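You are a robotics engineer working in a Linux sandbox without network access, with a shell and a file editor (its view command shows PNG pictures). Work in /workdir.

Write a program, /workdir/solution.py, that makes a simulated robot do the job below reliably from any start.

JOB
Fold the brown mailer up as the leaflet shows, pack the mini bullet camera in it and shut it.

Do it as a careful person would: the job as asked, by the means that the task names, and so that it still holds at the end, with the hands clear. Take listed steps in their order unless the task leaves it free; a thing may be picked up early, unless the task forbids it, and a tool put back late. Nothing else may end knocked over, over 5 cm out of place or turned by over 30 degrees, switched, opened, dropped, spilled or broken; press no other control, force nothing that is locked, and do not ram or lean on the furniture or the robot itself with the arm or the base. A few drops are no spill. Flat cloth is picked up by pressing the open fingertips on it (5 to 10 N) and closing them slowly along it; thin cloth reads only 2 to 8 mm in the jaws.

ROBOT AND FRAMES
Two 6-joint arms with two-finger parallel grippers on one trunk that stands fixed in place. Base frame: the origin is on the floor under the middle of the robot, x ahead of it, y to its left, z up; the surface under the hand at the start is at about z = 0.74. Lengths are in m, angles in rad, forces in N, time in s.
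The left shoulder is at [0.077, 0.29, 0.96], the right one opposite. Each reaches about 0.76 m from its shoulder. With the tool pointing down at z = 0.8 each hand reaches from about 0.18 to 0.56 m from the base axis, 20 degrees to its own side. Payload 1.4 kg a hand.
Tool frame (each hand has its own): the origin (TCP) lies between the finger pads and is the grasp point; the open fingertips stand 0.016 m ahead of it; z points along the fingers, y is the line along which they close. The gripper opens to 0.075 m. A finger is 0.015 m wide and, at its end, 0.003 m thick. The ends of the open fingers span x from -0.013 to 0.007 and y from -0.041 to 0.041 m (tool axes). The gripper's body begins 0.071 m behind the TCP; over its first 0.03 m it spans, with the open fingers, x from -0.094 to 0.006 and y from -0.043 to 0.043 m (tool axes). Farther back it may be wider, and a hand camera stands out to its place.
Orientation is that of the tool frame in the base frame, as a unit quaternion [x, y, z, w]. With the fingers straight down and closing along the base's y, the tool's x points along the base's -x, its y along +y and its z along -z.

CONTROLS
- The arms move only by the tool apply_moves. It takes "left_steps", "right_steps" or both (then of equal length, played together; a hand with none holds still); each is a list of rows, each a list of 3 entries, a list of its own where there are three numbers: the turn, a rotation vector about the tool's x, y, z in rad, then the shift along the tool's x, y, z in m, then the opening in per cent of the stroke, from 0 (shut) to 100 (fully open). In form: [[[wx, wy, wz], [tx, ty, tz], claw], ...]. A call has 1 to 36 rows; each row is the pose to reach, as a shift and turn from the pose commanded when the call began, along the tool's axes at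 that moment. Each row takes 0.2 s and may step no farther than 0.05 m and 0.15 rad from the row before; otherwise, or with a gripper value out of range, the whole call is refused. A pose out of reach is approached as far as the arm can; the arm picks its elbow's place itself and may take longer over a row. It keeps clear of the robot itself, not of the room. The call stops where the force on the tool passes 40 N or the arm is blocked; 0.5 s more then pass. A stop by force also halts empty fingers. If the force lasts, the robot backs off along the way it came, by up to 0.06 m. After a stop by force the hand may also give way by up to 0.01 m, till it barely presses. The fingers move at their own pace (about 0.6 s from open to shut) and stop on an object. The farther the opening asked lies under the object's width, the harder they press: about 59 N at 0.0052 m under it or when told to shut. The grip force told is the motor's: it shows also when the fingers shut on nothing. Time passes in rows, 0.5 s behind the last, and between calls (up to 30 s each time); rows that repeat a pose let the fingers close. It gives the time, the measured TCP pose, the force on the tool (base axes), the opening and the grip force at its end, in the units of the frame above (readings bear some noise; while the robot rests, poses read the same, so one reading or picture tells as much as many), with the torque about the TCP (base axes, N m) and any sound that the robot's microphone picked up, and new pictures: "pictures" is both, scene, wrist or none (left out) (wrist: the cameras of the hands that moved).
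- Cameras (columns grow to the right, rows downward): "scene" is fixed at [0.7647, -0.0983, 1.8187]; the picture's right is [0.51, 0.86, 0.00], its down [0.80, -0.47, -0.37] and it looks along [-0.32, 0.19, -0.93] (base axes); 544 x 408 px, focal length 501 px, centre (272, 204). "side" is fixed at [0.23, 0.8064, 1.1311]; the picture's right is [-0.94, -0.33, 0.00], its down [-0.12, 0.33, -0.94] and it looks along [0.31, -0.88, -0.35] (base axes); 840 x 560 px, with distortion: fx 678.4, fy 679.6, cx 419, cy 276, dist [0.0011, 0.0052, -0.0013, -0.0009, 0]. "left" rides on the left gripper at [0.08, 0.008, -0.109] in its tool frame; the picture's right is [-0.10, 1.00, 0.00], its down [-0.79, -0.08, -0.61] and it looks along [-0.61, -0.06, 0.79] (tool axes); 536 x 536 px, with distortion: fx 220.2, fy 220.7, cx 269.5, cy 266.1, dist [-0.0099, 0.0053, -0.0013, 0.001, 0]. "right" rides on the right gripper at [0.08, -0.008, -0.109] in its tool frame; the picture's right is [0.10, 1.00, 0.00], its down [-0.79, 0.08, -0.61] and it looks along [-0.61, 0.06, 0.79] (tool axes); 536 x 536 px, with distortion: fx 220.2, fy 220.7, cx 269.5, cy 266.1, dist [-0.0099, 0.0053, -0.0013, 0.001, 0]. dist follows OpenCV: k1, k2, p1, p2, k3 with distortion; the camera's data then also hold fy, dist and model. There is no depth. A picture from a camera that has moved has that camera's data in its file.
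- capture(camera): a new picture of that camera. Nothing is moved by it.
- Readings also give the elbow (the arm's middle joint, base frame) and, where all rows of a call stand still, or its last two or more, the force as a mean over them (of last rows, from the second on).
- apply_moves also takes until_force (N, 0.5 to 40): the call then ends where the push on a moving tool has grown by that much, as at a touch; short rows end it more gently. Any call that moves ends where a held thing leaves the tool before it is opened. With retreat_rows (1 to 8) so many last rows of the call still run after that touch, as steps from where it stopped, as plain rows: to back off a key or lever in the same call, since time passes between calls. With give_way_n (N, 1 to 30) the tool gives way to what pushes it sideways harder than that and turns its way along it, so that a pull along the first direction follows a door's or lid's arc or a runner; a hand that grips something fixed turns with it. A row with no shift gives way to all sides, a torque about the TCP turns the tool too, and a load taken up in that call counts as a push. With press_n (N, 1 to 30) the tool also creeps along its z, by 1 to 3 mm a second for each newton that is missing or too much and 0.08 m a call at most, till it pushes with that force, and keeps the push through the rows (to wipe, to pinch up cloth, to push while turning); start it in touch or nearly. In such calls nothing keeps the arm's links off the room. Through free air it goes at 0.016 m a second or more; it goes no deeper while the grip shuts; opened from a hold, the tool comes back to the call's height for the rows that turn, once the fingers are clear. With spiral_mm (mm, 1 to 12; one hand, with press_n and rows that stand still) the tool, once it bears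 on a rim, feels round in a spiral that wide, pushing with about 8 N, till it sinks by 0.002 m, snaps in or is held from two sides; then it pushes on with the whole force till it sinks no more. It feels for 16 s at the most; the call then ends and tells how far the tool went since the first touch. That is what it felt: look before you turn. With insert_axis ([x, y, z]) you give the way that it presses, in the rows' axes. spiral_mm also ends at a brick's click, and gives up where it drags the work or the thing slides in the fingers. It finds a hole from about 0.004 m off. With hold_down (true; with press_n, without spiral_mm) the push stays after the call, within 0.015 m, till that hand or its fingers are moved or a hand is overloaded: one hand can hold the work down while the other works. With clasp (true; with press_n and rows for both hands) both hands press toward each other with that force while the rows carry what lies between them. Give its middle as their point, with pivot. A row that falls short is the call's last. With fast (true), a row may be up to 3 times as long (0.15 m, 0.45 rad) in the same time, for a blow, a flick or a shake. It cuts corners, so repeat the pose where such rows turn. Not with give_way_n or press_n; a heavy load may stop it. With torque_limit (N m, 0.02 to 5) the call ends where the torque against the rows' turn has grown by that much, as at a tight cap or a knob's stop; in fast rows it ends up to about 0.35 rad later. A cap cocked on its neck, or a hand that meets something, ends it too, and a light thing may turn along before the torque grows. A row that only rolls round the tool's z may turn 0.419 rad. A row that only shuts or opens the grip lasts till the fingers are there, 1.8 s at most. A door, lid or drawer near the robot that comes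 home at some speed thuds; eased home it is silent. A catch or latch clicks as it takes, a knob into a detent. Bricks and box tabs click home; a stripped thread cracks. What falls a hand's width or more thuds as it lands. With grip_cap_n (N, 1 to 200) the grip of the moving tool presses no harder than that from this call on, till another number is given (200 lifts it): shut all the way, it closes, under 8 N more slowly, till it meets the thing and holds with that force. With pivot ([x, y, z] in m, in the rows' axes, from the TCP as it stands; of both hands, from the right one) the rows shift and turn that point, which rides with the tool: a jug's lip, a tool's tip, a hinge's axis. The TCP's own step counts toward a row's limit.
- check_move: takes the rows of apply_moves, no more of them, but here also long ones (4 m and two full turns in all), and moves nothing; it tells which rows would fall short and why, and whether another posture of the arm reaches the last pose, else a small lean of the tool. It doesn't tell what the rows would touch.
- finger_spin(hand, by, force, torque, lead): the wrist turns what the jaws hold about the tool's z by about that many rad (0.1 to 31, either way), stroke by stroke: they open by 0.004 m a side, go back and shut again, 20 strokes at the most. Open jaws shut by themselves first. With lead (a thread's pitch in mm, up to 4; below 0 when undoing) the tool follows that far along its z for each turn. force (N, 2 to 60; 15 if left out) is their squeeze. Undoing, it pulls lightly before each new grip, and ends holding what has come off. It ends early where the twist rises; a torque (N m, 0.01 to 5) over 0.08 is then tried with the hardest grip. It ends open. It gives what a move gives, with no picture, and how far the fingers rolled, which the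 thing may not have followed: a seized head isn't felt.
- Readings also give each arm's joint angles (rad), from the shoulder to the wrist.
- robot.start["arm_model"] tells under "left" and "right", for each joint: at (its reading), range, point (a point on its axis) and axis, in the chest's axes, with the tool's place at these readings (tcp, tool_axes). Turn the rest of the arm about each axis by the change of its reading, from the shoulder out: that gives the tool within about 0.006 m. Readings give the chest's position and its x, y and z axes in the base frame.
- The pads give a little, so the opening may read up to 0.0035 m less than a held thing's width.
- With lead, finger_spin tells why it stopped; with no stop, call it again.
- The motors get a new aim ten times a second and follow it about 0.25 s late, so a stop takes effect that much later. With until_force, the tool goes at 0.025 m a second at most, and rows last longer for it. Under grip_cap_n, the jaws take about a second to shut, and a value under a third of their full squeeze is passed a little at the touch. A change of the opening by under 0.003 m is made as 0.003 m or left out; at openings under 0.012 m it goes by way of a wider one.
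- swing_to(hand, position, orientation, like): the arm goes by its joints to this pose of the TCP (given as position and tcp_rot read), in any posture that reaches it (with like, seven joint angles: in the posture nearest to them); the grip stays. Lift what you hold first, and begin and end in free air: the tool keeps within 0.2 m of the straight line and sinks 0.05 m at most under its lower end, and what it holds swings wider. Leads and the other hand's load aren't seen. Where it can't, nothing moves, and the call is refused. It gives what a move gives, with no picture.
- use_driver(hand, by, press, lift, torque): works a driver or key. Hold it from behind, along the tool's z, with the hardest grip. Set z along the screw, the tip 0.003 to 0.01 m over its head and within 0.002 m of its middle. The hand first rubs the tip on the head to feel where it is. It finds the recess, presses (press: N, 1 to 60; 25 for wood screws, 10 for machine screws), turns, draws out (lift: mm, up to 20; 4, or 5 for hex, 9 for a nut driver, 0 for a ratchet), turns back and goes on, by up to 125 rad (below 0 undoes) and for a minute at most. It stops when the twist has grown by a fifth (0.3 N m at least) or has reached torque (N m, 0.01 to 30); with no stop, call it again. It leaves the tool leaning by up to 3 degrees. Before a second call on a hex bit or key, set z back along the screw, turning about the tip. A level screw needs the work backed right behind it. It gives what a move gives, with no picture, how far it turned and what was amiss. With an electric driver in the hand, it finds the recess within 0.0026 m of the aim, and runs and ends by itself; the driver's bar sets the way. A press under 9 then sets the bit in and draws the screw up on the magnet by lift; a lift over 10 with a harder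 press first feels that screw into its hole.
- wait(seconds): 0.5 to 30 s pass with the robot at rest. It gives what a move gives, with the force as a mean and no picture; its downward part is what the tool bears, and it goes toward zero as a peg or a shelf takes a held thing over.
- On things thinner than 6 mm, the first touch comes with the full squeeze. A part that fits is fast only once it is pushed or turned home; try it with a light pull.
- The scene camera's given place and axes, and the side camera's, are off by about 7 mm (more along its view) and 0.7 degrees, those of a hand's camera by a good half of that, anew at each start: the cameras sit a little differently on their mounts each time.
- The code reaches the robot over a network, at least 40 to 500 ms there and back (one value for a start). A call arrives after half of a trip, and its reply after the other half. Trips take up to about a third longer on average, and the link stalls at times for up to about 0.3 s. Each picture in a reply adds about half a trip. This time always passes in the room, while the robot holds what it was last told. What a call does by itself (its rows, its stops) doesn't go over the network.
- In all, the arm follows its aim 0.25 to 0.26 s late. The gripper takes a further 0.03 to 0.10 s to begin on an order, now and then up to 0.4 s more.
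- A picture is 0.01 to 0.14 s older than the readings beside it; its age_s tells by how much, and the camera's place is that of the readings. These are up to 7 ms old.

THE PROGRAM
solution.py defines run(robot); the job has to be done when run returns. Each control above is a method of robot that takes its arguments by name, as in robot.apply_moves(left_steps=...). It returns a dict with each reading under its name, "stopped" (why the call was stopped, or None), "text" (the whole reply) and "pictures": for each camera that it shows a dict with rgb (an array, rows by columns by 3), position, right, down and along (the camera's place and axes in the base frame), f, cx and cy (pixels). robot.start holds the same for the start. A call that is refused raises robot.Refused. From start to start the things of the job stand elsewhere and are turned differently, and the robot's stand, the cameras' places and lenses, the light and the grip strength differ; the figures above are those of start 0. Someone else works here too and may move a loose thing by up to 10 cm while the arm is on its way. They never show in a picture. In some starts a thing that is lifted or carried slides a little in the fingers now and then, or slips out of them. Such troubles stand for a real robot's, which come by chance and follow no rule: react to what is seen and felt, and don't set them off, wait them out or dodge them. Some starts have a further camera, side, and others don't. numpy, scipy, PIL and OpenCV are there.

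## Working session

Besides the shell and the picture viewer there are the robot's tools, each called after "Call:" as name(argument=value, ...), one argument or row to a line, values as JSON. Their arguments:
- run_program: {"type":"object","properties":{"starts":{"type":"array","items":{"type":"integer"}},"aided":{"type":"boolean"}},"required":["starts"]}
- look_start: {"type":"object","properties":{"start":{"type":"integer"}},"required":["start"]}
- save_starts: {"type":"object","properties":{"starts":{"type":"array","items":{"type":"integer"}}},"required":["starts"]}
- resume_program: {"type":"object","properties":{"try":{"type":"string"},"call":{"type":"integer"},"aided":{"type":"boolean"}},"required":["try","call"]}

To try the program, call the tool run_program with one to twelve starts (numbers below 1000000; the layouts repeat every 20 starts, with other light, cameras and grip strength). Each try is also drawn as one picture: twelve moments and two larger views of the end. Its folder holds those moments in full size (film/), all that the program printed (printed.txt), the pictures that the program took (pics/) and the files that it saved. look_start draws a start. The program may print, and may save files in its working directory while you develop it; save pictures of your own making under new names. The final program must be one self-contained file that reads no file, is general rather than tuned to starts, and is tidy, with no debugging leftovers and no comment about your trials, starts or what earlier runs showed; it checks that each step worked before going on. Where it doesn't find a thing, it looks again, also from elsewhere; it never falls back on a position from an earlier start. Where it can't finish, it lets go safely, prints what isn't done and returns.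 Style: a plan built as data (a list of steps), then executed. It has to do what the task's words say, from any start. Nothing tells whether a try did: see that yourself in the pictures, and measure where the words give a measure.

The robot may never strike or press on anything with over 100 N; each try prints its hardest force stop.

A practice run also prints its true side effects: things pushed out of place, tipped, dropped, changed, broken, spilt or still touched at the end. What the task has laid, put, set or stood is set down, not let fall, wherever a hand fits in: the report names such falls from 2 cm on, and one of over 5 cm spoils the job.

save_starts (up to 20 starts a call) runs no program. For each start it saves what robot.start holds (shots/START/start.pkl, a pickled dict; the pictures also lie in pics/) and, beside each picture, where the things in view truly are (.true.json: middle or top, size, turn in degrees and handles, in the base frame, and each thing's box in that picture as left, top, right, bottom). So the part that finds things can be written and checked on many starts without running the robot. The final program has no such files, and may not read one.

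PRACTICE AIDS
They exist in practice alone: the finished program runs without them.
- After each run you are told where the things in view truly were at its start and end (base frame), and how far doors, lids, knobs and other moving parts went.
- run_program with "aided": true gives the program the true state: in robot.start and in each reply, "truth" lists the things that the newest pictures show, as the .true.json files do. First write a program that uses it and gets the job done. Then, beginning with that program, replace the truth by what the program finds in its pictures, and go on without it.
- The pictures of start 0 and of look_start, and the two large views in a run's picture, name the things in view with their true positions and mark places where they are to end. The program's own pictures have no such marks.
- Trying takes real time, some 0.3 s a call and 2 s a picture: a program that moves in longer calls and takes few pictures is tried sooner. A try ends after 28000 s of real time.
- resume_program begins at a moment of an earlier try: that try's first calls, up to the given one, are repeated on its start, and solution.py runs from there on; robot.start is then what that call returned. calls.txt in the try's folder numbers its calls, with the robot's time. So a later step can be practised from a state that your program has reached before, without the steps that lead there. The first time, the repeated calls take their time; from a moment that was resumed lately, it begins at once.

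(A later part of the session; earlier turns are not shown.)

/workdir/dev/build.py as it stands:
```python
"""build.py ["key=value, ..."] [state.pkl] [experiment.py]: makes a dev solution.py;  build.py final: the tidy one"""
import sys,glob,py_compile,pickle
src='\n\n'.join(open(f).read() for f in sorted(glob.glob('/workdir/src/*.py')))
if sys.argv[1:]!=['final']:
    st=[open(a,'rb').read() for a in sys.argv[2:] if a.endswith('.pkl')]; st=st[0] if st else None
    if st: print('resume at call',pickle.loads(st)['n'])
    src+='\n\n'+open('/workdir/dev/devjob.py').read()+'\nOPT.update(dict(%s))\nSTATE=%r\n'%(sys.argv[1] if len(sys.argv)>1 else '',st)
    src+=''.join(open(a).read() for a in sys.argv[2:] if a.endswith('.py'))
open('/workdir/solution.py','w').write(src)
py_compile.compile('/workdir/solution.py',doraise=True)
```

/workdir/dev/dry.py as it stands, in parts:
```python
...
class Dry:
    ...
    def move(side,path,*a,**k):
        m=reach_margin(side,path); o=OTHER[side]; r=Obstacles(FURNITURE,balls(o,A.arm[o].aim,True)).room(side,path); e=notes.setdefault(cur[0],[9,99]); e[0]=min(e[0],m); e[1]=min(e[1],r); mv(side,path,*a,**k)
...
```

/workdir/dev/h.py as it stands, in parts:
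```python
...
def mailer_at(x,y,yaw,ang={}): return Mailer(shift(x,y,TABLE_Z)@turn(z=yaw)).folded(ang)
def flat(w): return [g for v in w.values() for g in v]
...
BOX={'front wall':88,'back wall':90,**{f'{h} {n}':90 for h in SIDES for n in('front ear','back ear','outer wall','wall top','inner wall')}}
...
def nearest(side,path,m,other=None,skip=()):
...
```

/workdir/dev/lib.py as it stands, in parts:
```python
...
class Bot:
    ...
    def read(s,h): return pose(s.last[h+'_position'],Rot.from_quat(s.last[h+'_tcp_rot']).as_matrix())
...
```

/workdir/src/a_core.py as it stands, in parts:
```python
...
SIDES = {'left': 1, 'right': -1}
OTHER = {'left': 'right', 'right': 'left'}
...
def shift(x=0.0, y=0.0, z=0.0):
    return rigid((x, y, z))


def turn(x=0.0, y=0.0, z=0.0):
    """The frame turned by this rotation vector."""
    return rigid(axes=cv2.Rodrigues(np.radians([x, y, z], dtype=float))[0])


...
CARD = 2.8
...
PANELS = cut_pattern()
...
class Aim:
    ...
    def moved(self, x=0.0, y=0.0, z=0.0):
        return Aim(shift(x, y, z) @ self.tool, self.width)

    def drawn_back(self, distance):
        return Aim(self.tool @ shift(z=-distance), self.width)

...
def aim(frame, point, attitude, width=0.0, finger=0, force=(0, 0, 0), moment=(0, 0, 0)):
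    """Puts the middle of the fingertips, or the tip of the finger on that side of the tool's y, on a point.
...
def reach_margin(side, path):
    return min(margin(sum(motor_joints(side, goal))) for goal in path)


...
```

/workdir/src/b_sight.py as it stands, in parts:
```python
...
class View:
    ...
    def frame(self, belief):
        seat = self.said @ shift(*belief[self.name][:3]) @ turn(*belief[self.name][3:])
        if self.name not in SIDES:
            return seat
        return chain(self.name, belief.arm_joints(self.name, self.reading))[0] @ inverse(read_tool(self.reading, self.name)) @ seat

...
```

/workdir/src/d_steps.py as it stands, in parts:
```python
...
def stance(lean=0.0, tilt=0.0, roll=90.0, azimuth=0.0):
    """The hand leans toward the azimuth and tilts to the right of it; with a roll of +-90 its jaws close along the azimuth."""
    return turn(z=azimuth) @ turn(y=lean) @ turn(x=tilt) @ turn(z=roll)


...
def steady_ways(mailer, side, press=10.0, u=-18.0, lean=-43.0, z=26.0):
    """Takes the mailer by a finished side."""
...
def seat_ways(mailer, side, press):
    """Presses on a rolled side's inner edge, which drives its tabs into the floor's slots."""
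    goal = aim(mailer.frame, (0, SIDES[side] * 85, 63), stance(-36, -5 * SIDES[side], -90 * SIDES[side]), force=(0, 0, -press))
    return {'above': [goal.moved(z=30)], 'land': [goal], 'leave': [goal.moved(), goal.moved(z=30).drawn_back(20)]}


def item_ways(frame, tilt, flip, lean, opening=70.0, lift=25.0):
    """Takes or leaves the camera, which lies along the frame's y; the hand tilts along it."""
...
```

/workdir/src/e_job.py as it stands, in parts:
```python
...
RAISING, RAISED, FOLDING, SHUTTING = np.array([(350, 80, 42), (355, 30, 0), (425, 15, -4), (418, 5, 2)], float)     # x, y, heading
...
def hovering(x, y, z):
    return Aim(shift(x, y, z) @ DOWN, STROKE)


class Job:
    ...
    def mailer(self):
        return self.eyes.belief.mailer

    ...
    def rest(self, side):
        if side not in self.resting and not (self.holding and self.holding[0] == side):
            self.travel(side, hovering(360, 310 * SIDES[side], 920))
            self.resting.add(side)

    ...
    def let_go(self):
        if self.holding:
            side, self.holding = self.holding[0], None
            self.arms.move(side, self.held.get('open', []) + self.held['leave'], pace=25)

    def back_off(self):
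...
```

```bash
cd /workdir && cat > /tmp/t2.py <<'E'
exec(open('/workdir/dev/h.py').read())
m=mailer_at(*FOLDING,BOX)
hold=steady_ways(m,'left')['rise'][0]
def seat2(mailer, side, press,lean,tilt):
    goal = aim(mailer.frame, (0, SIDES[side] * 85, 63), stance(lean, -tilt * SIDES[side], -90 * SIDES[side]), force=(0, 0, -press))
    return {'above': [goal.moved(z=30)], 'land': [goal], 'leave': [goal.moved(), goal.moved(z=30).drawn_back(20)]}
for lean in (-36,-28,-20):
  for tilt in (5,9,13):
    w=seat2(m,'right',30,lean,tilt); print(lean,tilt,nearest('right',flat(w),m,('left',hold),skip=list(PANELS)),nearest('right',flat(w),m),round(reach_margin('right',flat(w)),2))
inside=m.frame@shift(2,0,CARD)@turn(z=-8)
w=item_ways(inside,25,1,-10,56,90)
for k,g in w.items(): print(k,nearest('right',g,m,('left',hovering(360,310,920))))
E
python3 /tmp/t2.py; grep -n "def dry" -A3 dev/dry.py | head -5
```

```text
-36 5 (-8, 1, (25, 33), 'arm') (57, 1, 8, 'front wall') 0.88
-36 9 (9, 1, (25, 33), 'arm') (57, 1, 8, 'front wall') 0.81
-36 13 (25, 1, (25, 33), 'arm') (56, 1, 8, 'front wall') 0.74
-28 5 (-3, 1, (25, 33), 'arm') (55, 0, 11, 'tuck flap') 1.0
-28 9 (12, 1, (25, 33), 'arm') (55, 0, 11, 'tuck flap') 0.93
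-28 13 (27, 1, (25, 33), 'arm') (56, 0, 11, 'tuck flap') 0.86
-20 5 (10, 1, (25, 33), 'arm') (38, 0, 11, 'tuck flap') 0.93
-20 9 (23, 1, (25, 33), 'arm') (38, 0, 11, 'tuck flap') 0.97
-20 13 (37, 1, (25, 33), 'arm') (39, 0, 11, 'tuck flap') 1.0
above (45, 0, 6, 'tuck flap')
reach (5, 0, 25, 'tuck flap')
shut (5, 0, 25, 'tuck flap')
lifted (16, 0, 11, 'tuck flap')
16:def dry(n):
17-    st=pickle.load(open(f'/workdir/shots/{n}/start.pkl','rb')); it=[t for t in json.load(open(f'/workdir/shots/{n}/pics/000_scene.true.json'))['things'] if 'camera' in t['name']][0]
18-    R=Dry(st); job=Job(R); E,A=job.eyes,job.arms; notes={}; cur=[0]; looks=[0]
19-    E.take=lambda names:[]
```

```bash
cd /workdir && python3 - <<'E'
p='src/d_steps.py'; s=open(p).read()
s=s.replace("stance(-36, -5 * SIDES[side], -90 * SIDES[side]), force","stance(-22, -5 * SIDES[side], -90 * SIDES[side]), force")
open(p,'w').write(s)
p='src/e_job.py'; s=open(p).read()
s=s.replace("""        if self.holding:
            side, self.holding = self.holding[0], None
            self.arms.move(""","""        if self.holding:
            self.rest(OTHER[self.holding[0]])
            side, self.holding = self.holding[0], None
            self.arms.move(""")
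open(p,'w').write(s)
E
python3 dev/dry.py 0 14; python3 dev/build.py "oracle=True"
```

```text
0 [] rows 2034 pics 141 4s | S14:0.87/4 S16:0.97/4
14 [] rows 2052 pics 141 5s | S14:0.87/4 S16:0.97/4
```

Call:
run_program(
  starts=[0,1,13,14],
  aided=true,
)

```text
start 0: the program ran to its end; ended at 433 s after 293 calls; force stops 1, the hardest at 40 N; side effects: none; picture: runs/062_start0/film.png
truly, at the start (base frame, m): brown mailer middle [0.401, 0.1, 0.741], turned -80.0 degrees; mini bullet camera middle [0.537, -0.235, 0.761], turned 145.0 degrees; brown mailer inside top [0.405, 0.101, 0.743], turned -80.0 degrees; brown mailer front wall middle [0.319, 0.086, 0.741], turned to 0.0 degrees (shut 90.0, open 0.0); brown mailer left front ear middle [0.301, 0.199, 0.741], turned to -0.0 degrees (shut 90.0, open 0.0); brown mailer left outer wall middle [0.38, 0.221, 0.741], turned to -0.0 degrees (shut 90.0, open 0.0); brown mailer right front ear middle [0.339, -0.025, 0.741], turned to -0.0 degrees (shut 90.0, open 0.0); brown mailer left wall top middle [0.375, 0.253, 0.741], turned to 0.0 degrees (shut 90.0, open 0.0); brown mailer back wall middle [0.483, 0.114, 0.741], turned to -0.0 degrees (shut 90.0, open 0.0); brown mailer left inner wall middle [0.369, 0.284, 0.741], turned to 0.0 degrees (shut 90.0, open 0.0); brown mailer right outer wall middle [0.421, -0.02, 0.741], turned to -0.0 degrees (shut 90.0, open 0.0); brown mailer left back ear middle [0.462, 0.226, 0.741], turned to 0.0 degrees (shut 90.0, open 0.0); brown mailer right wall top middle [0.427, -0.052, 0.741], turned to 0.0 degrees (shut 90.0, open 0.0); brown mailer right back ear middle [0.5, 0.002, 0.741], turned to 0.0 degrees (shut 90.0, open 0.0);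 brown mailer right inner wall middle [0.432, -0.084, 0.741], turned to 0.0 degrees (shut 90.0, open 0.0); brown mailer lid middle [0.563, 0.128, 0.741], turned to -0.0 degrees (shut 90.0, open 0.0)
truly, at the end (base frame, m): brown mailer middle [0.425, 0.012, 0.741], turned -112.0 degrees; mini bullet camera middle [0.407, -0.411, 0.761], turned 0.0 degrees; brown mailer inside top [0.428, 0.01, 0.743], turned -112.0 degrees; brown mailer right inner wall middle [0.354, -0.161, 0.742], turned to -0.0 degrees (shut 90.0, open 0.0); brown mailer right lid wing middle [0.488, -0.126, 0.837], turned to 0.1 degrees (shut 90.0, open 0.0); brown mailer right wall top middle [0.366, -0.132, 0.742], turned to -0.0 degrees (shut 90.0, open 0.0); brown mailer left front ear middle [0.422, 0.113, 0.775], turned to 81.2 degrees (shut 90.0, open 0.0); brown mailer right back ear middle [0.445, -0.119, 0.765], turned to -0.0 degrees (shut 90.0, open 0.0); brown mailer left inner wall middle [0.495, 0.185, 0.742], turned to -0.0 degrees (shut 90.0, open 0.0); brown mailer left wall top middle [0.483, 0.155, 0.742], turned to 0.7 degrees (shut 90.0, open 0.0); brown mailer right outer wall middle [0.379, -0.102, 0.742], turned to 0.2 degrees (shut 90.0, open 0.0); brown mailer right front ear middle [0.323, -0.07, 0.768], turned to -1.2 degrees (shut 90.0, open 0.0); brown mailer left outer wall middle [0.47, 0.125, 0.742], turned to 0.0 degrees (shut 90.0, open 0.0); brown mailer front wall middle [0.366, 0.035, 0.769], turned to 72.1 degrees (shut 90.0, open 0.0); brown mailer left back ear middle [0.522, 0.093, 0.77], turned to 22.3 degrees (shut 90.0, open 0.0); brown mailer tuck flap middle [0.564, -0.045, 0.903], turned to -0.0 degrees (shut 90.0, open 0.0)
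truly, parts that move: brown mailer front wall turns from 90 (shut) to 0 (open) degrees: 0 at the start, 0 to 136 on the way, 72.1 at the end; brown mailer left front ear turns from 90 (shut) to 0 (open) degrees: -0 at the start, -2.9 to 155.4 on the way, 81.2 at the end; brown mailer left outer wall turns from 90 (shut) to 0 (open) degrees: -0 at the start, -1.6 to 1.2 on the way, 0 at the end; brown mailer right front ear turns from 90 (shut) to 0 (open) degrees: -0 at the start, -2.9 to 0.1 on the way, -1.2 at the end; brown mailer left wall top turns from 90 (shut) to 0 (open) degrees: 0 at the start, -0.1 to 1.5 on the way, 0.7 at the end; brown mailer back wall turns from 90 (shut) to 0 (open) degrees: -0 at the start, -0 to 129.1 on the way, 60 at the end; brown mailer left inner wall turns from 90 (shut) to 0 (open) degrees: 0 at the start, 0 to 0 on the way, -0 at the end; brown mailer right outer wall turns from 90 (shut) to 0 (open) degrees: -0 at the start, -0 to 0.4 on the way, 0.2 at the end
raise the front wall: the left arm was stopped: stopped in row 6 (left hand): the force on the tool passed its limit at 40 N (the readings are from after the stop); the commanded pose is now the measured one
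fold the left back ear in: the left arm cannot get there
fold the left back ear in: the left arm cannot get there
fold the left back ear in: the left arm cannot get there
left ['fold the left back ear in']

start 1: the program ran to its end; ended at 212 s after 122 calls; force stops 1, the hardest at 41 N; side effects: mailer is still touched; picture: runs/062_start1/film.png
truly, at the start (base frame, m): brown mailer middle [0.338, 0.14, 0.741], turned -128.0 degrees; mini bullet camera middle [0.375, -0.235, 0.761], turned -69.0 degrees; brown mailer inside top [0.341, 0.138, 0.743], turned -128.0 degrees; brown mailer right back ear middle [0.333, 0.0, 0.741], turned to 0.0 degrees (shut 90.0, open 0.0); brown mailer right lid wing middle [0.406, -0.042, 0.741], turned to 0.0 degrees (shut 90.0, open 0.0); brown mailer right inner wall middle [0.224, -0.007, 0.741], turned to 0.0 degrees (shut 90.0, open 0.0); brown mailer right wall top middle [0.243, 0.018, 0.741], turned to 0.0 degrees (shut 90.0, open 0.0); brown mailer front wall middle [0.273, 0.191, 0.741], turned to 0.0 degrees (shut 90.0, open 0.0); brown mailer right outer wall middle [0.263, 0.043, 0.741], turned to -0.0 degrees (shut 90.0, open 0.0); brown mailer left front ear middle [0.343, 0.28, 0.741], turned to -0.0 degrees (shut 90.0, open 0.0); brown mailer right front ear middle [0.204, 0.1, 0.741], turned to -0.0 degrees (shut 90.0, open 0.0); brown mailer lid middle [0.468, 0.04, 0.741], turned to -0.0 degrees (shut 90.0, open 0.0); brown mailer back wall middle [0.404, 0.089, 0.741], turned to -0.0 degrees (shut 90.0, open 0.0); brown mailer left outer wall middle [0.413, 0.237, 0.741], turned to -0.0 degrees (shut 90.0, open 0.0); brown mailer left wall top middle [0.433, 0.263, 0.741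], turned to 0.0 degrees (shut 90.0, open 0.0); brown mailer tuck flap middle [0.53, -0.008, 0.741], turned to -0.0 degrees (shut 90.0, open 0.0)
truly, at the end (base frame, m): brown mailer middle [0.428, 0.021, 0.741], turned -98.0 degrees; mini bullet camera middle [0.428, -0.412, 0.761], turned -179.0 degrees; brown mailer inside top [0.432, 0.02, 0.743], turned -98.0 degrees; brown mailer front wall middle [0.347, 0.033, 0.75], turned to 18.2 degrees (shut 90.0, open 0.0); brown mailer left front ear middle [0.365, 0.145, 0.751], turned to 1.2 degrees (shut 90.0, open 0.0); brown mailer left outer wall middle [0.446, 0.142, 0.742], turned to 0.2 degrees (shut 90.0, open 0.0); brown mailer left wall top middle [0.45, 0.174, 0.742], turned to 1.1 degrees (shut 90.0, open 0.0); brown mailer back wall middle [0.495, 0.011, 0.767], turned to 61.5 degrees (shut 90.0, open 0.0); brown mailer left back ear middle [0.503, 0.123, 0.77], turned to 22.2 degrees (shut 90.0, open 0.0); brown mailer right front ear middle [0.332, -0.08, 0.75], turned to 0.6 degrees (shut 90.0, open 0.0); brown mailer left inner wall middle [0.455, 0.206, 0.743], turned to -0.0 degrees (shut 90.0, open 0.0); brown mailer right outer wall middle [0.41, -0.1, 0.742], turned to 0.1 degrees (shut 90.0, open 0.0); brown mailer lid middle [0.534, 0.005, 0.838], turned to -1.1 degrees (shut 90.0, open 0.0); brown mailer left lid wing middle [0.55, 0.107, 0.838], turned to -3.1 degrees (shut 90.0, open 0.0); brown mailer right back ear middle [0.478, -0.101, 0.766], turned to -0.5 degrees (shut 90.0, open 0.0); brown mailer right wall top middle [0.405, -0.132, 0.742], turned to -0.1 degrees (shut 90.0, open 0.0)
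truly, parts that move: brown mailer right back ear turns from 90 (shut) to 0 (open) degrees: 0 at the start, -0.5 to 0.2 on the way, -0.5 at the end; brown mailer right lid wing turns from 90 (shut) to 0 (open) degrees: 0 at the start, 0 to 0 on the way, 0 at the end; brown mailer right inner wall turns from 90 (shut) to 0 (open) degrees: 0 at the start, 0 to 0 on the way, -0 at the end; brown mailer right wall top turns from 90 (shut) to 0 (open) degrees: 0 at the start, -0.1 to 0 on the way, -0.1 at the end; brown mailer front wall turns from 90 (shut) to 0 (open) degrees: 0 at the start, 0 to 29.7 on the way, 18.2 at the end; brown mailer right outer wall turns from 90 (shut) to 0 (open) degrees: -0 at the start, -0 to 0.7 on the way, 0.1 at the end; brown mailer left front ear turns from 90 (shut) to 0 (open) degrees: -0 at the start, -0 to 2.2 on the way, 1.2 at the end; brown mailer right front ear turns from 90 (shut) to 0 (open) degrees: -0 at the start, -0 to 0.6 on the way, 0.6 at the end
lift the front wall: the left arm was stopped: stopped in row 26 (left hand): the force on the tool passed its limit at 41 N (the readings are from after the stop); the commanded pose is now the measured one
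exception at step 5

start 13: the program ran to its end; ended at 229 s after 137 calls; force stops 0; side effects: none; picture: runs/062_start13/film.png
truly, at the start (base frame, m): brown mailer middle [0.249, 0.291, 0.741], turned -107.0 degrees; mini bullet camera middle [0.435, -0.058, 0.761], turned -66.0 degrees; brown mailer inside top [0.253, 0.29, 0.743], turned -107.0 degrees; brown mailer left outer wall middle [0.285, 0.409, 0.741], turned to -0.0 degrees (shut 90.0, open 0.0); brown mailer left front ear middle [0.205, 0.424, 0.741], turned to -0.0 degrees (shut 90.0, open 0.0); brown mailer left wall top middle [0.295, 0.439, 0.741], turned to 0.0 degrees (shut 90.0, open 0.0); brown mailer front wall middle [0.17, 0.316, 0.741], turned to 0.0 degrees (shut 90.0, open 0.0); brown mailer left inner wall middle [0.304, 0.47, 0.741], turned to 0.0 degrees (shut 90.0, open 0.0); brown mailer left back ear middle [0.361, 0.376, 0.741], turned to 0.0 degrees (shut 90.0, open 0.0); brown mailer back wall middle [0.328, 0.267, 0.741], turned to -0.0 degrees (shut 90.0, open 0.0); brown mailer left lid wing middle [0.437, 0.341, 0.741], turned to 0.0 degrees (shut 90.0, open 0.0); brown mailer right front ear middle [0.137, 0.207, 0.741], turned to -0.0 degrees (shut 90.0, open 0.0); brown mailer right outer wall middle [0.213, 0.174, 0.741], turned to -0.0 degrees (shut 90.0, open 0.0); brown mailer lid middle [0.406, 0.243, 0.741], turned to -0.0 degrees (shut 90.0, open 0.0); brown mailer right back ear middle [0.293, 0.159, 0.741], turned to 0.0 degrees (shut 90.0, open 0.0); brown mailer right wall top middle [0.203, 0.144, 0.741], turned to 0.0 degrees (shut 90.0, open 0.0)
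truly, at the end (base frame, m): brown mailer middle [0.409, 0.031, 0.741], turned -106.0 degrees; mini bullet camera middle [0.426, -0.396, 0.761], turned -179.0 degrees; brown mailer inside top [0.413, 0.03, 0.743], turned -106.0 degrees; brown mailer front wall middle [0.33, 0.054, 0.748], turned to 12.3 degrees (shut 90.0, open 0.0); brown mailer left front ear middle [0.362, 0.163, 0.748], turned to 1.1 degrees (shut 90.0, open 0.0); brown mailer left outer wall middle [0.443, 0.149, 0.742], turned to 0.0 degrees (shut 90.0, open 0.0); brown mailer left wall top middle [0.451, 0.18, 0.742], turned to 0.9 degrees (shut 90.0, open 0.0); brown mailer left back ear middle [0.495, 0.122, 0.771], turned to 27.5 degrees (shut 90.0, open 0.0); brown mailer back wall middle [0.474, 0.013, 0.767], turned to 61.7 degrees (shut 90.0, open 0.0); brown mailer left inner wall middle [0.46, 0.211, 0.742], turned to -0.0 degrees (shut 90.0, open 0.0); brown mailer right front ear middle [0.3, -0.055, 0.748], turned to 0.3 degrees (shut 90.0, open 0.0); brown mailer right outer wall middle [0.375, -0.086, 0.742], turned to 0.0 degrees (shut 90.0, open 0.0); brown mailer lid middle [0.512, 0.002, 0.838], turned to -1.0 degrees (shut 90.0, open 0.0); brown mailer left lid wing middle [0.541, 0.101, 0.839], turned to -0.9 degrees (shut 90.0, open 0.0); brown mailer right back ear middle [0.442, -0.096, 0.766], turned to 0.0 degrees (shut 90.0, open 0.0); brown mailer right wall top middle [0.366, -0.117, 0.742], turned to -0.0 degrees (shut 90.0, open 0.0)
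truly, parts that move: brown mailer left outer wall turns from 90 (shut) to 0 (open) degrees: -0 at the start, -1.5 to 3.1 on the way, 0 at the end; brown mailer left front ear turns from 90 (shut) to 0 (open) degrees: -0 at the start, -0 to 2.8 on the way, 1.1 at the end; brown mailer left wall top turns from 90 (shut) to 0 (open) degrees: 0 at the start, 0 to 1.4 on the way, 0.9 at the end; brown mailer front wall turns from 90 (shut) to 0 (open) degrees: 0 at the start, 0 to 31.6 on the way, 12.3 at the end; brown mailer left inner wall turns from 90 (shut) to 0 (open) degrees: 0 at the start, 0 to 0 on the way, -0 at the end; brown mailer left back ear turns from 90 (shut) to 0 (open) degrees: 0 at the start, 0 to 100.9 on the way, 27.5 at the end; brown mailer back wall turns from 90 (shut) to 0 (open) degrees: -0 at the start, -0 to 129.5 on the way, 61.7 at the end; brown mailer left lid wing turns from 90 (shut) to 0 (open) degrees: 0 at the start, -14.6 to 0.2 on the way, -0.9 at the end
lift the front wall: the left arm was stopped: stopped in row 4 (left hand): the arm was blocked (hand on something outside); the commanded pose is now the measured one
lift the front wall: the left arm was stopped: stopped in row 17 (left hand): the arm was blocked (hand on something outside); the commanded pose is now the measured one
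exception at step 5

start 14: the program ran to its end; ended at 378 s after 255 calls; force stops 0; side effects: none; picture: runs/062_start14/film.png
truly, at the start (base frame, m): brown mailer middle [0.415, 0.076, 0.741], turned -124.0 degrees; mini bullet camera middle [0.545, -0.183, 0.761], turned -25.0 degrees; brown mailer inside top [0.419, 0.074, 0.743], turned -124.0 degrees; brown mailer front wall middle [0.347, 0.122, 0.741], turned to 0.0 degrees (shut 90.0, open 0.0); brown mailer right front ear middle [0.284, 0.027, 0.741], turned to -0.0 degrees (shut 90.0, open 0.0); brown mailer left front ear middle [0.411, 0.216, 0.741], turned to -0.0 degrees (shut 90.0, open 0.0); brown mailer right outer wall middle [0.347, -0.025, 0.741], turned to -0.0 degrees (shut 90.0, open 0.0); brown mailer left outer wall middle [0.484, 0.178, 0.741], turned to -0.0 degrees (shut 90.0, open 0.0); brown mailer right wall top middle [0.329, -0.052, 0.741], turned to 0.0 degrees (shut 90.0, open 0.0); brown mailer left wall top middle [0.502, 0.205, 0.741], turned to 0.0 degrees (shut 90.0, open 0.0); brown mailer back wall middle [0.484, 0.03, 0.741], turned to -0.0 degrees (shut 90.0, open 0.0); brown mailer right inner wall middle [0.311, -0.079, 0.741], turned to 0.0 degrees (shut 90.0, open 0.0); brown mailer left inner wall middle [0.52, 0.231, 0.741], turned to 0.0 degrees (shut 90.0, open 0.0); brown mailer right back ear middle [0.42, -0.064, 0.741], turned to 0.0 degrees (shut 90.0, open 0.0); brown mailer left back ear middle [0.546, 0.125, 0.741], turned to 0.0 degrees (shut 90.0, open 0.0); brown mailer lid middle [0.552, -0.016, 0.741], turned to -0.0 degrees (shut 90.0, open 0.0)
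truly, at the end (base frame, m): brown mailer middle [0.437, 0.015, 0.741], turned -110.0 degrees; mini bullet camera middle [0.419, -0.411, 0.761], turned -180.0 degrees; brown mailer inside top [0.441, 0.013, 0.743], turned -110.0 degrees; brown mailer right inner wall middle [0.373, -0.16, 0.742], turned to 0.0 degrees (shut 90.0, open 0.0); brown mailer right lid wing middle [0.505, -0.12, 0.837], turned to 0.0 degrees (shut 90.0, open 0.0); brown mailer right wall top middle [0.384, -0.13, 0.742], turned to -0.0 degrees (shut 90.0, open 0.0); brown mailer right back ear middle [0.462, -0.115, 0.765], turned to 0.2 degrees (shut 90.0, open 0.0); brown mailer left front ear middle [0.432, 0.116, 0.775], turned to 81.9 degrees (shut 90.0, open 0.0); brown mailer left inner wall middle [0.502, 0.19, 0.742], turned to -0.0 degrees (shut 90.0, open 0.0); brown mailer right outer wall middle [0.395, -0.1, 0.742], turned to 0.2 degrees (shut 90.0, open 0.0); brown mailer left wall top middle [0.491, 0.16, 0.742], turned to 0.5 degrees (shut 90.0, open 0.0); brown mailer right front ear middle [0.339, -0.07, 0.768], turned to -1.2 degrees (shut 90.0, open 0.0); brown mailer left outer wall middle [0.48, 0.13, 0.742], turned to 0.0 degrees (shut 90.0, open 0.0); brown mailer front wall middle [0.378, 0.037, 0.769], turned to 71.5 degrees (shut 90.0, open 0.0); brown mailer left back ear middle [0.533, 0.099, 0.77], turned to 20.2 degrees (shut 90.0, open 0.0); brown mailer lid middle [0.541, -0.023, 0.837], turned to -1.1 degrees (shut 90.0, open 0.0)
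truly, parts that move: brown mailer front wall turns from 90 (shut) to 0 (open) degrees: 0 at the start, 0 to 136.9 on the way, 71.5 at the end; brown mailer right front ear turns from 90 (shut) to 0 (open) degrees: -0 at the start, -4.5 to 0.3 on the way, -1.2 at the end; brown mailer left front ear turns from 90 (shut) to 0 (open) degrees: -0 at the start, -4.5 to 155.6 on the way, 81.9 at the end; brown mailer right outer wall turns from 90 (shut) to 0 (open) degrees: -0 at the start, -0 to 0.3 on the way, 0.2 at the end; brown mailer left outer wall turns from 90 (shut) to 0 (open) degrees: -0 at the start, -0.8 to 0.9 on the way, 0 at the end; brown mailer right wall top turns from 90 (shut) to 0 (open) degrees: 0 at the start, -0.1 to 0 on the way, -0 at the end; brown mailer left wall top turns from 90 (shut) to 0 (open) degrees: 0 at the start, 0 to 0.7 on the way, 0.5 at the end; brown mailer back wall turns from 90 (shut) to 0 (open) degrees: -0 at the start, -0 to 129 on the way, 60 at the end
fold the left back ear in: the left arm cannot get there
fold the left back ear in: the left arm cannot get there
fold the left back ear in: the left arm cannot get there
left ['fold the left back ear in']
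```

```bash
cd /workdir; for s in 0 1 13 14; do echo == $s; cut -c1-190 runs/062_start$s/dev.txt; done
```

```text
== 0
S0 #0 find the blank and the bullet camera
  I0 item 546 -233 144 true 537 -235 761 145
S1 #12 set the bullet camera aside
  I1 item 550 -228 144 true 537 -235 761 145
  I2 item 414 -414 0 true 407 -411 761 0
S2 #25 lift the left back ear
  L3 #31 ssl q0.96 0s |  @401 100 10 | d 8 0 -0  
   stop #40: stopped in row 6 (left hand): the held thing left the tool; the commanded pose is now the measured o
  L4 #47 sslr q0.97 1s | lbe=26 @402 99 10 | d 9 -1 -0  
S3 #47 draw the blank within reach of both hands
  L5 #52 ssl q0.95 0s |  @402 99 10 | d 9 1 -0  
  L6 #63 sslr q0.93 1s | lbe=48 @351 77 42 | d 10 1 0  
S4 #63 raise the back wall
  L7 #67 ssl q0.91 0s |  @351 77 42 | d 10 1 0  
  L8 #74 ssr q0.89 1s | bw=31 lbe=71 @329 31 0 | d 10 1 0  
  L9 #78 ssr q0.87 0s |  @329 31 0 | d 8 -1 0  
  L10 #95 sslr q0.96 1s | bw=67 lbe=22 llw=-3 @405 18 -10 | d 8 -1 0  
S5 #95 lift the front wall
  L11 #101 ssl q0.97 0s |  @405 18 -10 | d 8 0 0  
  L12 #115 sslr q0.96 1s | fw=5 bw=60 @399 18 -9 | d 8 -1 -1  
  L13 #119 ssl q0.96 0s |  @399 18 -9 | d 7 -1 -1  
  L14 #133 sslr q0.97 1s | fw=10 @394 18 -9 | d 7 -1 -0  
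  L15 #137 ssl q0.97 0s |  @394 18 -9 | d 7 -1 -0  
  L16 #150 sslr q0.97 1s | fw=16 @394 17 -9 | d 7 0 -0  
S6 #150 raise the front wall
  L17 #155 ssr q0.96 0s |  @394 17 -9 | d 7 0 -0  
  L18 #163 ssl q0.98 0s |  @395 18 -9 | d 6 -1 -0  
  L19 #167 ssl q0.91 0s |  @395 18 -9 | d 6 -1 -0  
   stop #169: stopped in row 6 (left hand): the force on the tool passed its limit at 40 N (the readings are from 
   TROUBLE #170 Trouble('the left arm was stopped: stopped in row 6 (left hand): the force on the tool passed its limit at 40 N (the readings are from after the stop); the commanded pose is 
  L20 #180 sslr q0.96 0s | fw=20 @397 16 -10 | d 7 -1 -0  
S5 #180 lift the front wall
S6 #180 raise the front wall
  L21 #184 ssr q0.96 0s |  @397 16 -10 | d 6 -1 -0  
  L22 #191 ssl q0.96 0s |  @399 17 -10 | d 6 -1 -0  
  L23 #195 ssl q0.90 0s |  @399 17 -10 | d 6 0 -0  
  L24 #206 sslr q0.90 6s | fw=67 @420 7 -22 | d 6 0 0  
S5 #206 lift the front wall
S6 #206 raise the front wall
  L25 #210 ssl q0.95 0s |  @420 7 -22 | d 6 0 0  
  L26 #221 sslr q0.90 1s | fw=79 @420 7 -22 | d 6 0 0  
S7 #221 set the front wall between 60 and 80 degrees
S8 #221 fold the left front ear in
  L27 #228 ssr q0.92 0s |  @419 8 -22 | d 6 -1 -0  
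  L28 #235 ssl q0.95 0s |  @421 10 -22 | d 7 -1 -0  
  L29 #239 ssl q0.97 0s |  @421 10 -22 | d 7 -1 -0  
  L30 #249 sslr q0.90 1s | fw=72 lfe=81 @421 9 -22 | d 7 0 -0 lfe+3 
S9 #249 fold the left back ear in
   TROUBLE #249 Trouble('the left arm cannot get there')
  L31 #258 sslr q0.93 0s |  @422 10 -22 | d 6 -3 -0  
  L32 #262 ssr q0.93 0s |  @422 10 -22 | d 6 -2 -0  
  L33 #269 ssl q0.95 0s |  @424 11 -22 | d 6 -2 -0  
   TROUBLE #269 Trouble('the left arm cannot get there')
  L34 #275 sslr q0.94 0s |  @424 11 -22 | d 6 -2 -0  
  L35 #279 ssr q0.94 0s |  @424 11 -22 | d 6 -2 -0  
  L36 #286 ssl q0.96 0s |  @424 11 -22 | d 7 -2 -0 riw+3 
   TROUBLE #286 Trouble('the left arm cannot get there')
  L37 #293 sslr q0.94 0s |  @425 12 -22 | d 6 -3 -0  
END ['fold the left back ear in']
== 1
S0 #0 find the blank and the bullet camera
  I0 item 364 -237 112 true 375 -235 761 -69
S1 #12 set the bullet camera aside
  I1 item 367 -236 108 true 375 -235 761 -69
  I2 item 417 -414 0 true 428 -412 761 -179
S2 #25 lift the left back ear
  L3 #31 ssl q0.97 0s |  @338 140 -38 | d -8 -2 -0  
  L4 #45 sslr q0.97 1s | lbe=28 @339 141 -38 | d -8 -2 -0  
S3 #45 draw the blank within reach of both hands
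  L5 #49 ssl q0.97 0s |  @339 141 -38 | d -9 -2 -0  
  L6 #60 sslr q0.97 1s | lbe=48 @368 76 43 | d -11 0 -1  
S4 #60 raise the back wall
  L7 #64 ssl q0.97 0s |  @368 76 43 | d -11 -1 -1  
  L8 #71 ssr q0.95 1s | bw=30 lbe=70 @347 33 1 | d -11 -1 -0  
  L9 #76 ssr q0.93 0s |  @347 33 0 | d -11 -1 0  
  L10 #92 sslr q0.95 1s | bw=68 lbe=22 llw=-3 @425 23 -10 | d -10 0 0  
S5 #92 lift the front wall
  L11 #97 ssl q0.97 0s |  @425 23 -10 | d -10 0 0  
  L12 #110 sslr q0.95 1s | fw=7 bw=62 @423 22 -10 | d -10 0 0  
  L13 #115 ssl q0.97 0s |  @423 22 -10 | d -10 0 0  
   stop #122: stopped in row 26 (left hand): the force on the tool passed its limit at 41 N (the readings are from
   TROUBLE #122 Trouble('the left arm was stopped: stopped in row 26 (left hand): the force on the tool passed its limit at 41 N (the readings are from after the stop); the commanded pose is
"].splitlines() if "reach" in l]}')
<run_path>.Trouble: the left arm was stopped: stopped in row 26 (left hand): the force on the tool passed its limit at 41 N (the readings are from after the stop); the commanded pose is now 

During handling of the above exception, another exception occurred:

Traceback (most recent call last):
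  File "solution.py", line 1693, in run
    left=execute(job,plan)
  File "solution.py", line 1571, in execute
    job.back_off()
    ~~~~~~~~~~~~^^
  File "solution.py", line 1278, in back_off
    self.arms.move(side, [free, free.drawn_back(50)], pace=10)
    ~~~~~~~~~~~~~~^^^^^^^^^^^^^^^^^^^^^^^^^^^^^^^^^^^^^^^^^^^^
  File "solution.py", line 1668, in move2
    move(side,path,*a,**k)
    ~~~~^^^^^^^^^^^^^^^^^^
  File "solution.py", line 379, in move
    raise Trouble(f'the {side} arm cannot reach')
<run_path>.Trouble: the left arm cannot reach

== 13
S0 #0 find the blank and the bullet camera
  I0 item 435 -60 112 true 435 -58 761 -66
S1 #11 set the bullet camera aside
  I1 item 443 -63 112 true 435 -58 761 -66
  I2 item 417 -411 0 true 426 -396 761 -179
S2 #24 lift the left back ear
  L3 #29 ssl q0.91 0s |  @249 291 -17 | d 5 -3 -0  
  L4 #44 sslr q0.95 1s | lbe=29 @250 292 -17 | d 4 -3 -0  
S3 #44 draw the blank within reach of both hands
  L5 #48 ssl q0.93 0s |  @250 292 -17 | d 4 -2 -0  
  L6 #59 sslr q0.94 1s | lbe=51 @316 78 43 | d 3 -4 -1  
S4 #59 raise the back wall
  L7 #63 ssl q0.94 0s |  @316 78 43 | d 2 -4 -1  
  L8 #70 ssr q0.90 1s | bw=31 lbe=71 @336 37 0 | d 2 -4 0  
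  L9 #74 ssr q0.86 0s |  @337 37 0 | d -2 -6 -1  
  L10 #91 sslr q0.92 1s | lbe=28 @406 31 -15 | d -2 -7 -1  
S5 #91 lift the front wall
  L11 #97 ssl q0.93 0s | bw=68 @406 31 -15 | d -1 -7 -1  
   stop #102: stopped in row 4 (left hand): the arm was blocked (hand on something outside); the commanded pose is
   TROUBLE #102 Trouble('the left arm was stopped: stopped in row 4 (left hand): the arm was blocked (hand on something outside); the commanded pose is now the measured one')
  L12 #109 sslr q0.95 0s |  @409 31 -16 | d -1 -7 -2  
  L13 #113 ssl q0.94 0s | bw=66 @409 31 -16 | d -1 -7 -2  
  L14 #126 sslr q0.90 1s | fw=10 bw=62 @408 30 -17 | d -1 -7 -1  
  L15 #130 ssl q0.91 0s |  @408 30 -17 | d -1 -7 -1  
   stop #137: stopped in row 17 (left hand): the arm was blocked (hand on something outside); the commanded pose i
   TROUBLE #137 Trouble('the left arm was stopped: stopped in row 17 (left hand): the arm was blocked (hand on something outside); the commanded pose is now the measured one')
stop or [l for l in self.reading["text"].splitlines() if "reach" in l]}')
<run_path>.Trouble: the left arm was stopped: stopped in row 17 (left hand): the arm was blocked (hand on something outside); the commanded pose is now the measured one

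During handling of the above exception, another exception occurred:

Traceback (most recent call last):
  File "solution.py", line 1693, in run
    left=execute(job,plan)
  File "solution.py", line 1571, in execute
    job.back_off()
    ~~~~~~~~~~~~^^
  File "solution.py", line 1278, in back_off
    self.arms.move(side, [free, free.drawn_back(50)], pace=10)
    ~~~~~~~~~~~~~~^^^^^^^^^^^^^^^^^^^^^^^^^^^^^^^^^^^^^^^^^^^^
  File "solution.py", line 1668, in move2
    move(side,path,*a,**k)
    ~~~~^^^^^^^^^^^^^^^^^^
  File "solution.py", line 379, in move
    raise Trouble(f'the {side} arm cannot reach')
<run_path>.Trouble: the left arm cannot reach

== 14
S0 #0 find the blank and the bullet camera
  I0 item 547 -182 148 true 545 -183 761 -25
S1 #13 set the bullet camera aside
  I1 item 549 -190 152 true 545 -183 761 -25
  I2 item 417 -420 0 true 419 -411 761 -180
S2 #25 lift the left back ear
  L3 #30 ssl q0.95 0s |  @415 76 -34 | d 5 -6 -0  
  L4 #45 sslr q0.93 1s | lbe=26 @416 76 -34 | d 4 -7 -1  
S3 #45 draw the blank within reach of both hands
  L5 #50 ssl q0.95 0s |  @416 76 -34 | d 5 -6 -1  
  L6 #61 sslr q0.96 1s | lbe=36 @386 72 43 | d 5 -6 -0  
S4 #61 raise the back wall
  L7 #66 ssl q0.98 0s |  @386 72 43 | d 5 -6 -0  
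  L8 #73 ssr q0.93 1s | bw=34 lbe=69 @349 31 3 | d 4 -6 -0  
  L9 #78 ssr q0.90 0s |  @348 31 3 | d 3 -7 -1  
  L10 #95 sslr q0.97 1s | lbe=20 llw=-6 @415 23 -7 | d 3 -9 -1  
S5 #95 lift the front wall
  L11 #101 ssl q0.96 0s | bw=67 l=-2 @415 23 -7 | d 2 -9 -1  
  L12 #115 sslr q0.96 1s | fw=6 bw=60 @409 22 -7 | d 2 -9 -1  
  L13 #120 ssl q0.95 0s |  @409 22 -7 | d 2 -9 -1  
  L14 #134 sslr q0.96 1s | fw=16 @409 21 -7 | d 2 -8 -1  
S6 #134 raise the front wall
  L15 #140 ssr q0.96 0s |  @409 21 -7 | d 1 -8 -1  
  L16 #147 ssl q0.94 0s |  @411 23 -7 | d 1 -9 -1  
  L17 #151 ssl q0.92 0s |  @411 23 -7 | d 1 -8 -1  
  L18 #162 sslr q0.87 6s | fw=67 @434 12 -20 | d 1 -8 -1  
S5 #162 lift the front wall
S6 #162 raise the front wall
  L19 #167 ssl q0.94 0s |  @434 12 -20 | d 1 -8 -1 riw+3 
  L20 #178 sslr q0.86 1s | fw=78 @435 12 -20 | d 0 -9 -1 riw+3 
S7 #178 set the front wall between 60 and 80 degrees
S8 #178 fold the left front ear in
  L21 #184 ssr q0.94 0s |  @434 13 -20 | d 1 -9 -1 riw+3 
  L22 #192 ssl q0.94 0s |  @434 13 -20 | d 1 -8 -1 riw+3 
  L23 #197 ssl q0.94 0s |  @434 13 -20 | d 1 -8 -1 riw+3 
  L24 #207 sslr q0.90 1s | fw=72 lfe=82 @434 13 -20 | d 1 -9 -1 riw+4 
S9 #207 fold the left back ear in
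   TROUBLE #207 Trouble('the left arm cannot get there')
  L25 #216 sslr q0.95 0s |  @434 13 -20 | d 0 -11 -1 riw+4 
  L26 #221 ssr q0.95 0s |  @434 13 -20 | d 0 -10 -1 rwt-4 riw+4 
  L27 #229 ssl q0.94 0s |  @435 13 -20 | d 0 -10 -1 rwt-4 riw+5 
   TROUBLE #229 Trouble('the left arm cannot get there')
  L28 #236 sslr q0.95 0s |  @435 14 -20 | d 0 -11 -1 rwt-4 riw+5 
  L29 #241 ssr q0.94 0s |  @435 14 -20 | d -1 -11 -1  
  L30 #249 ssl q0.94 0s |  @437 15 -20 | d 0 -11 -1 riw+4 
   TROUBLE #249 Trouble('the left arm cannot get there')
  L31 #255 sslr q0.95 0s |  @437 15 -20 | d 0 -11 -1 riw+4 
END ['fold the left back ear in']
```

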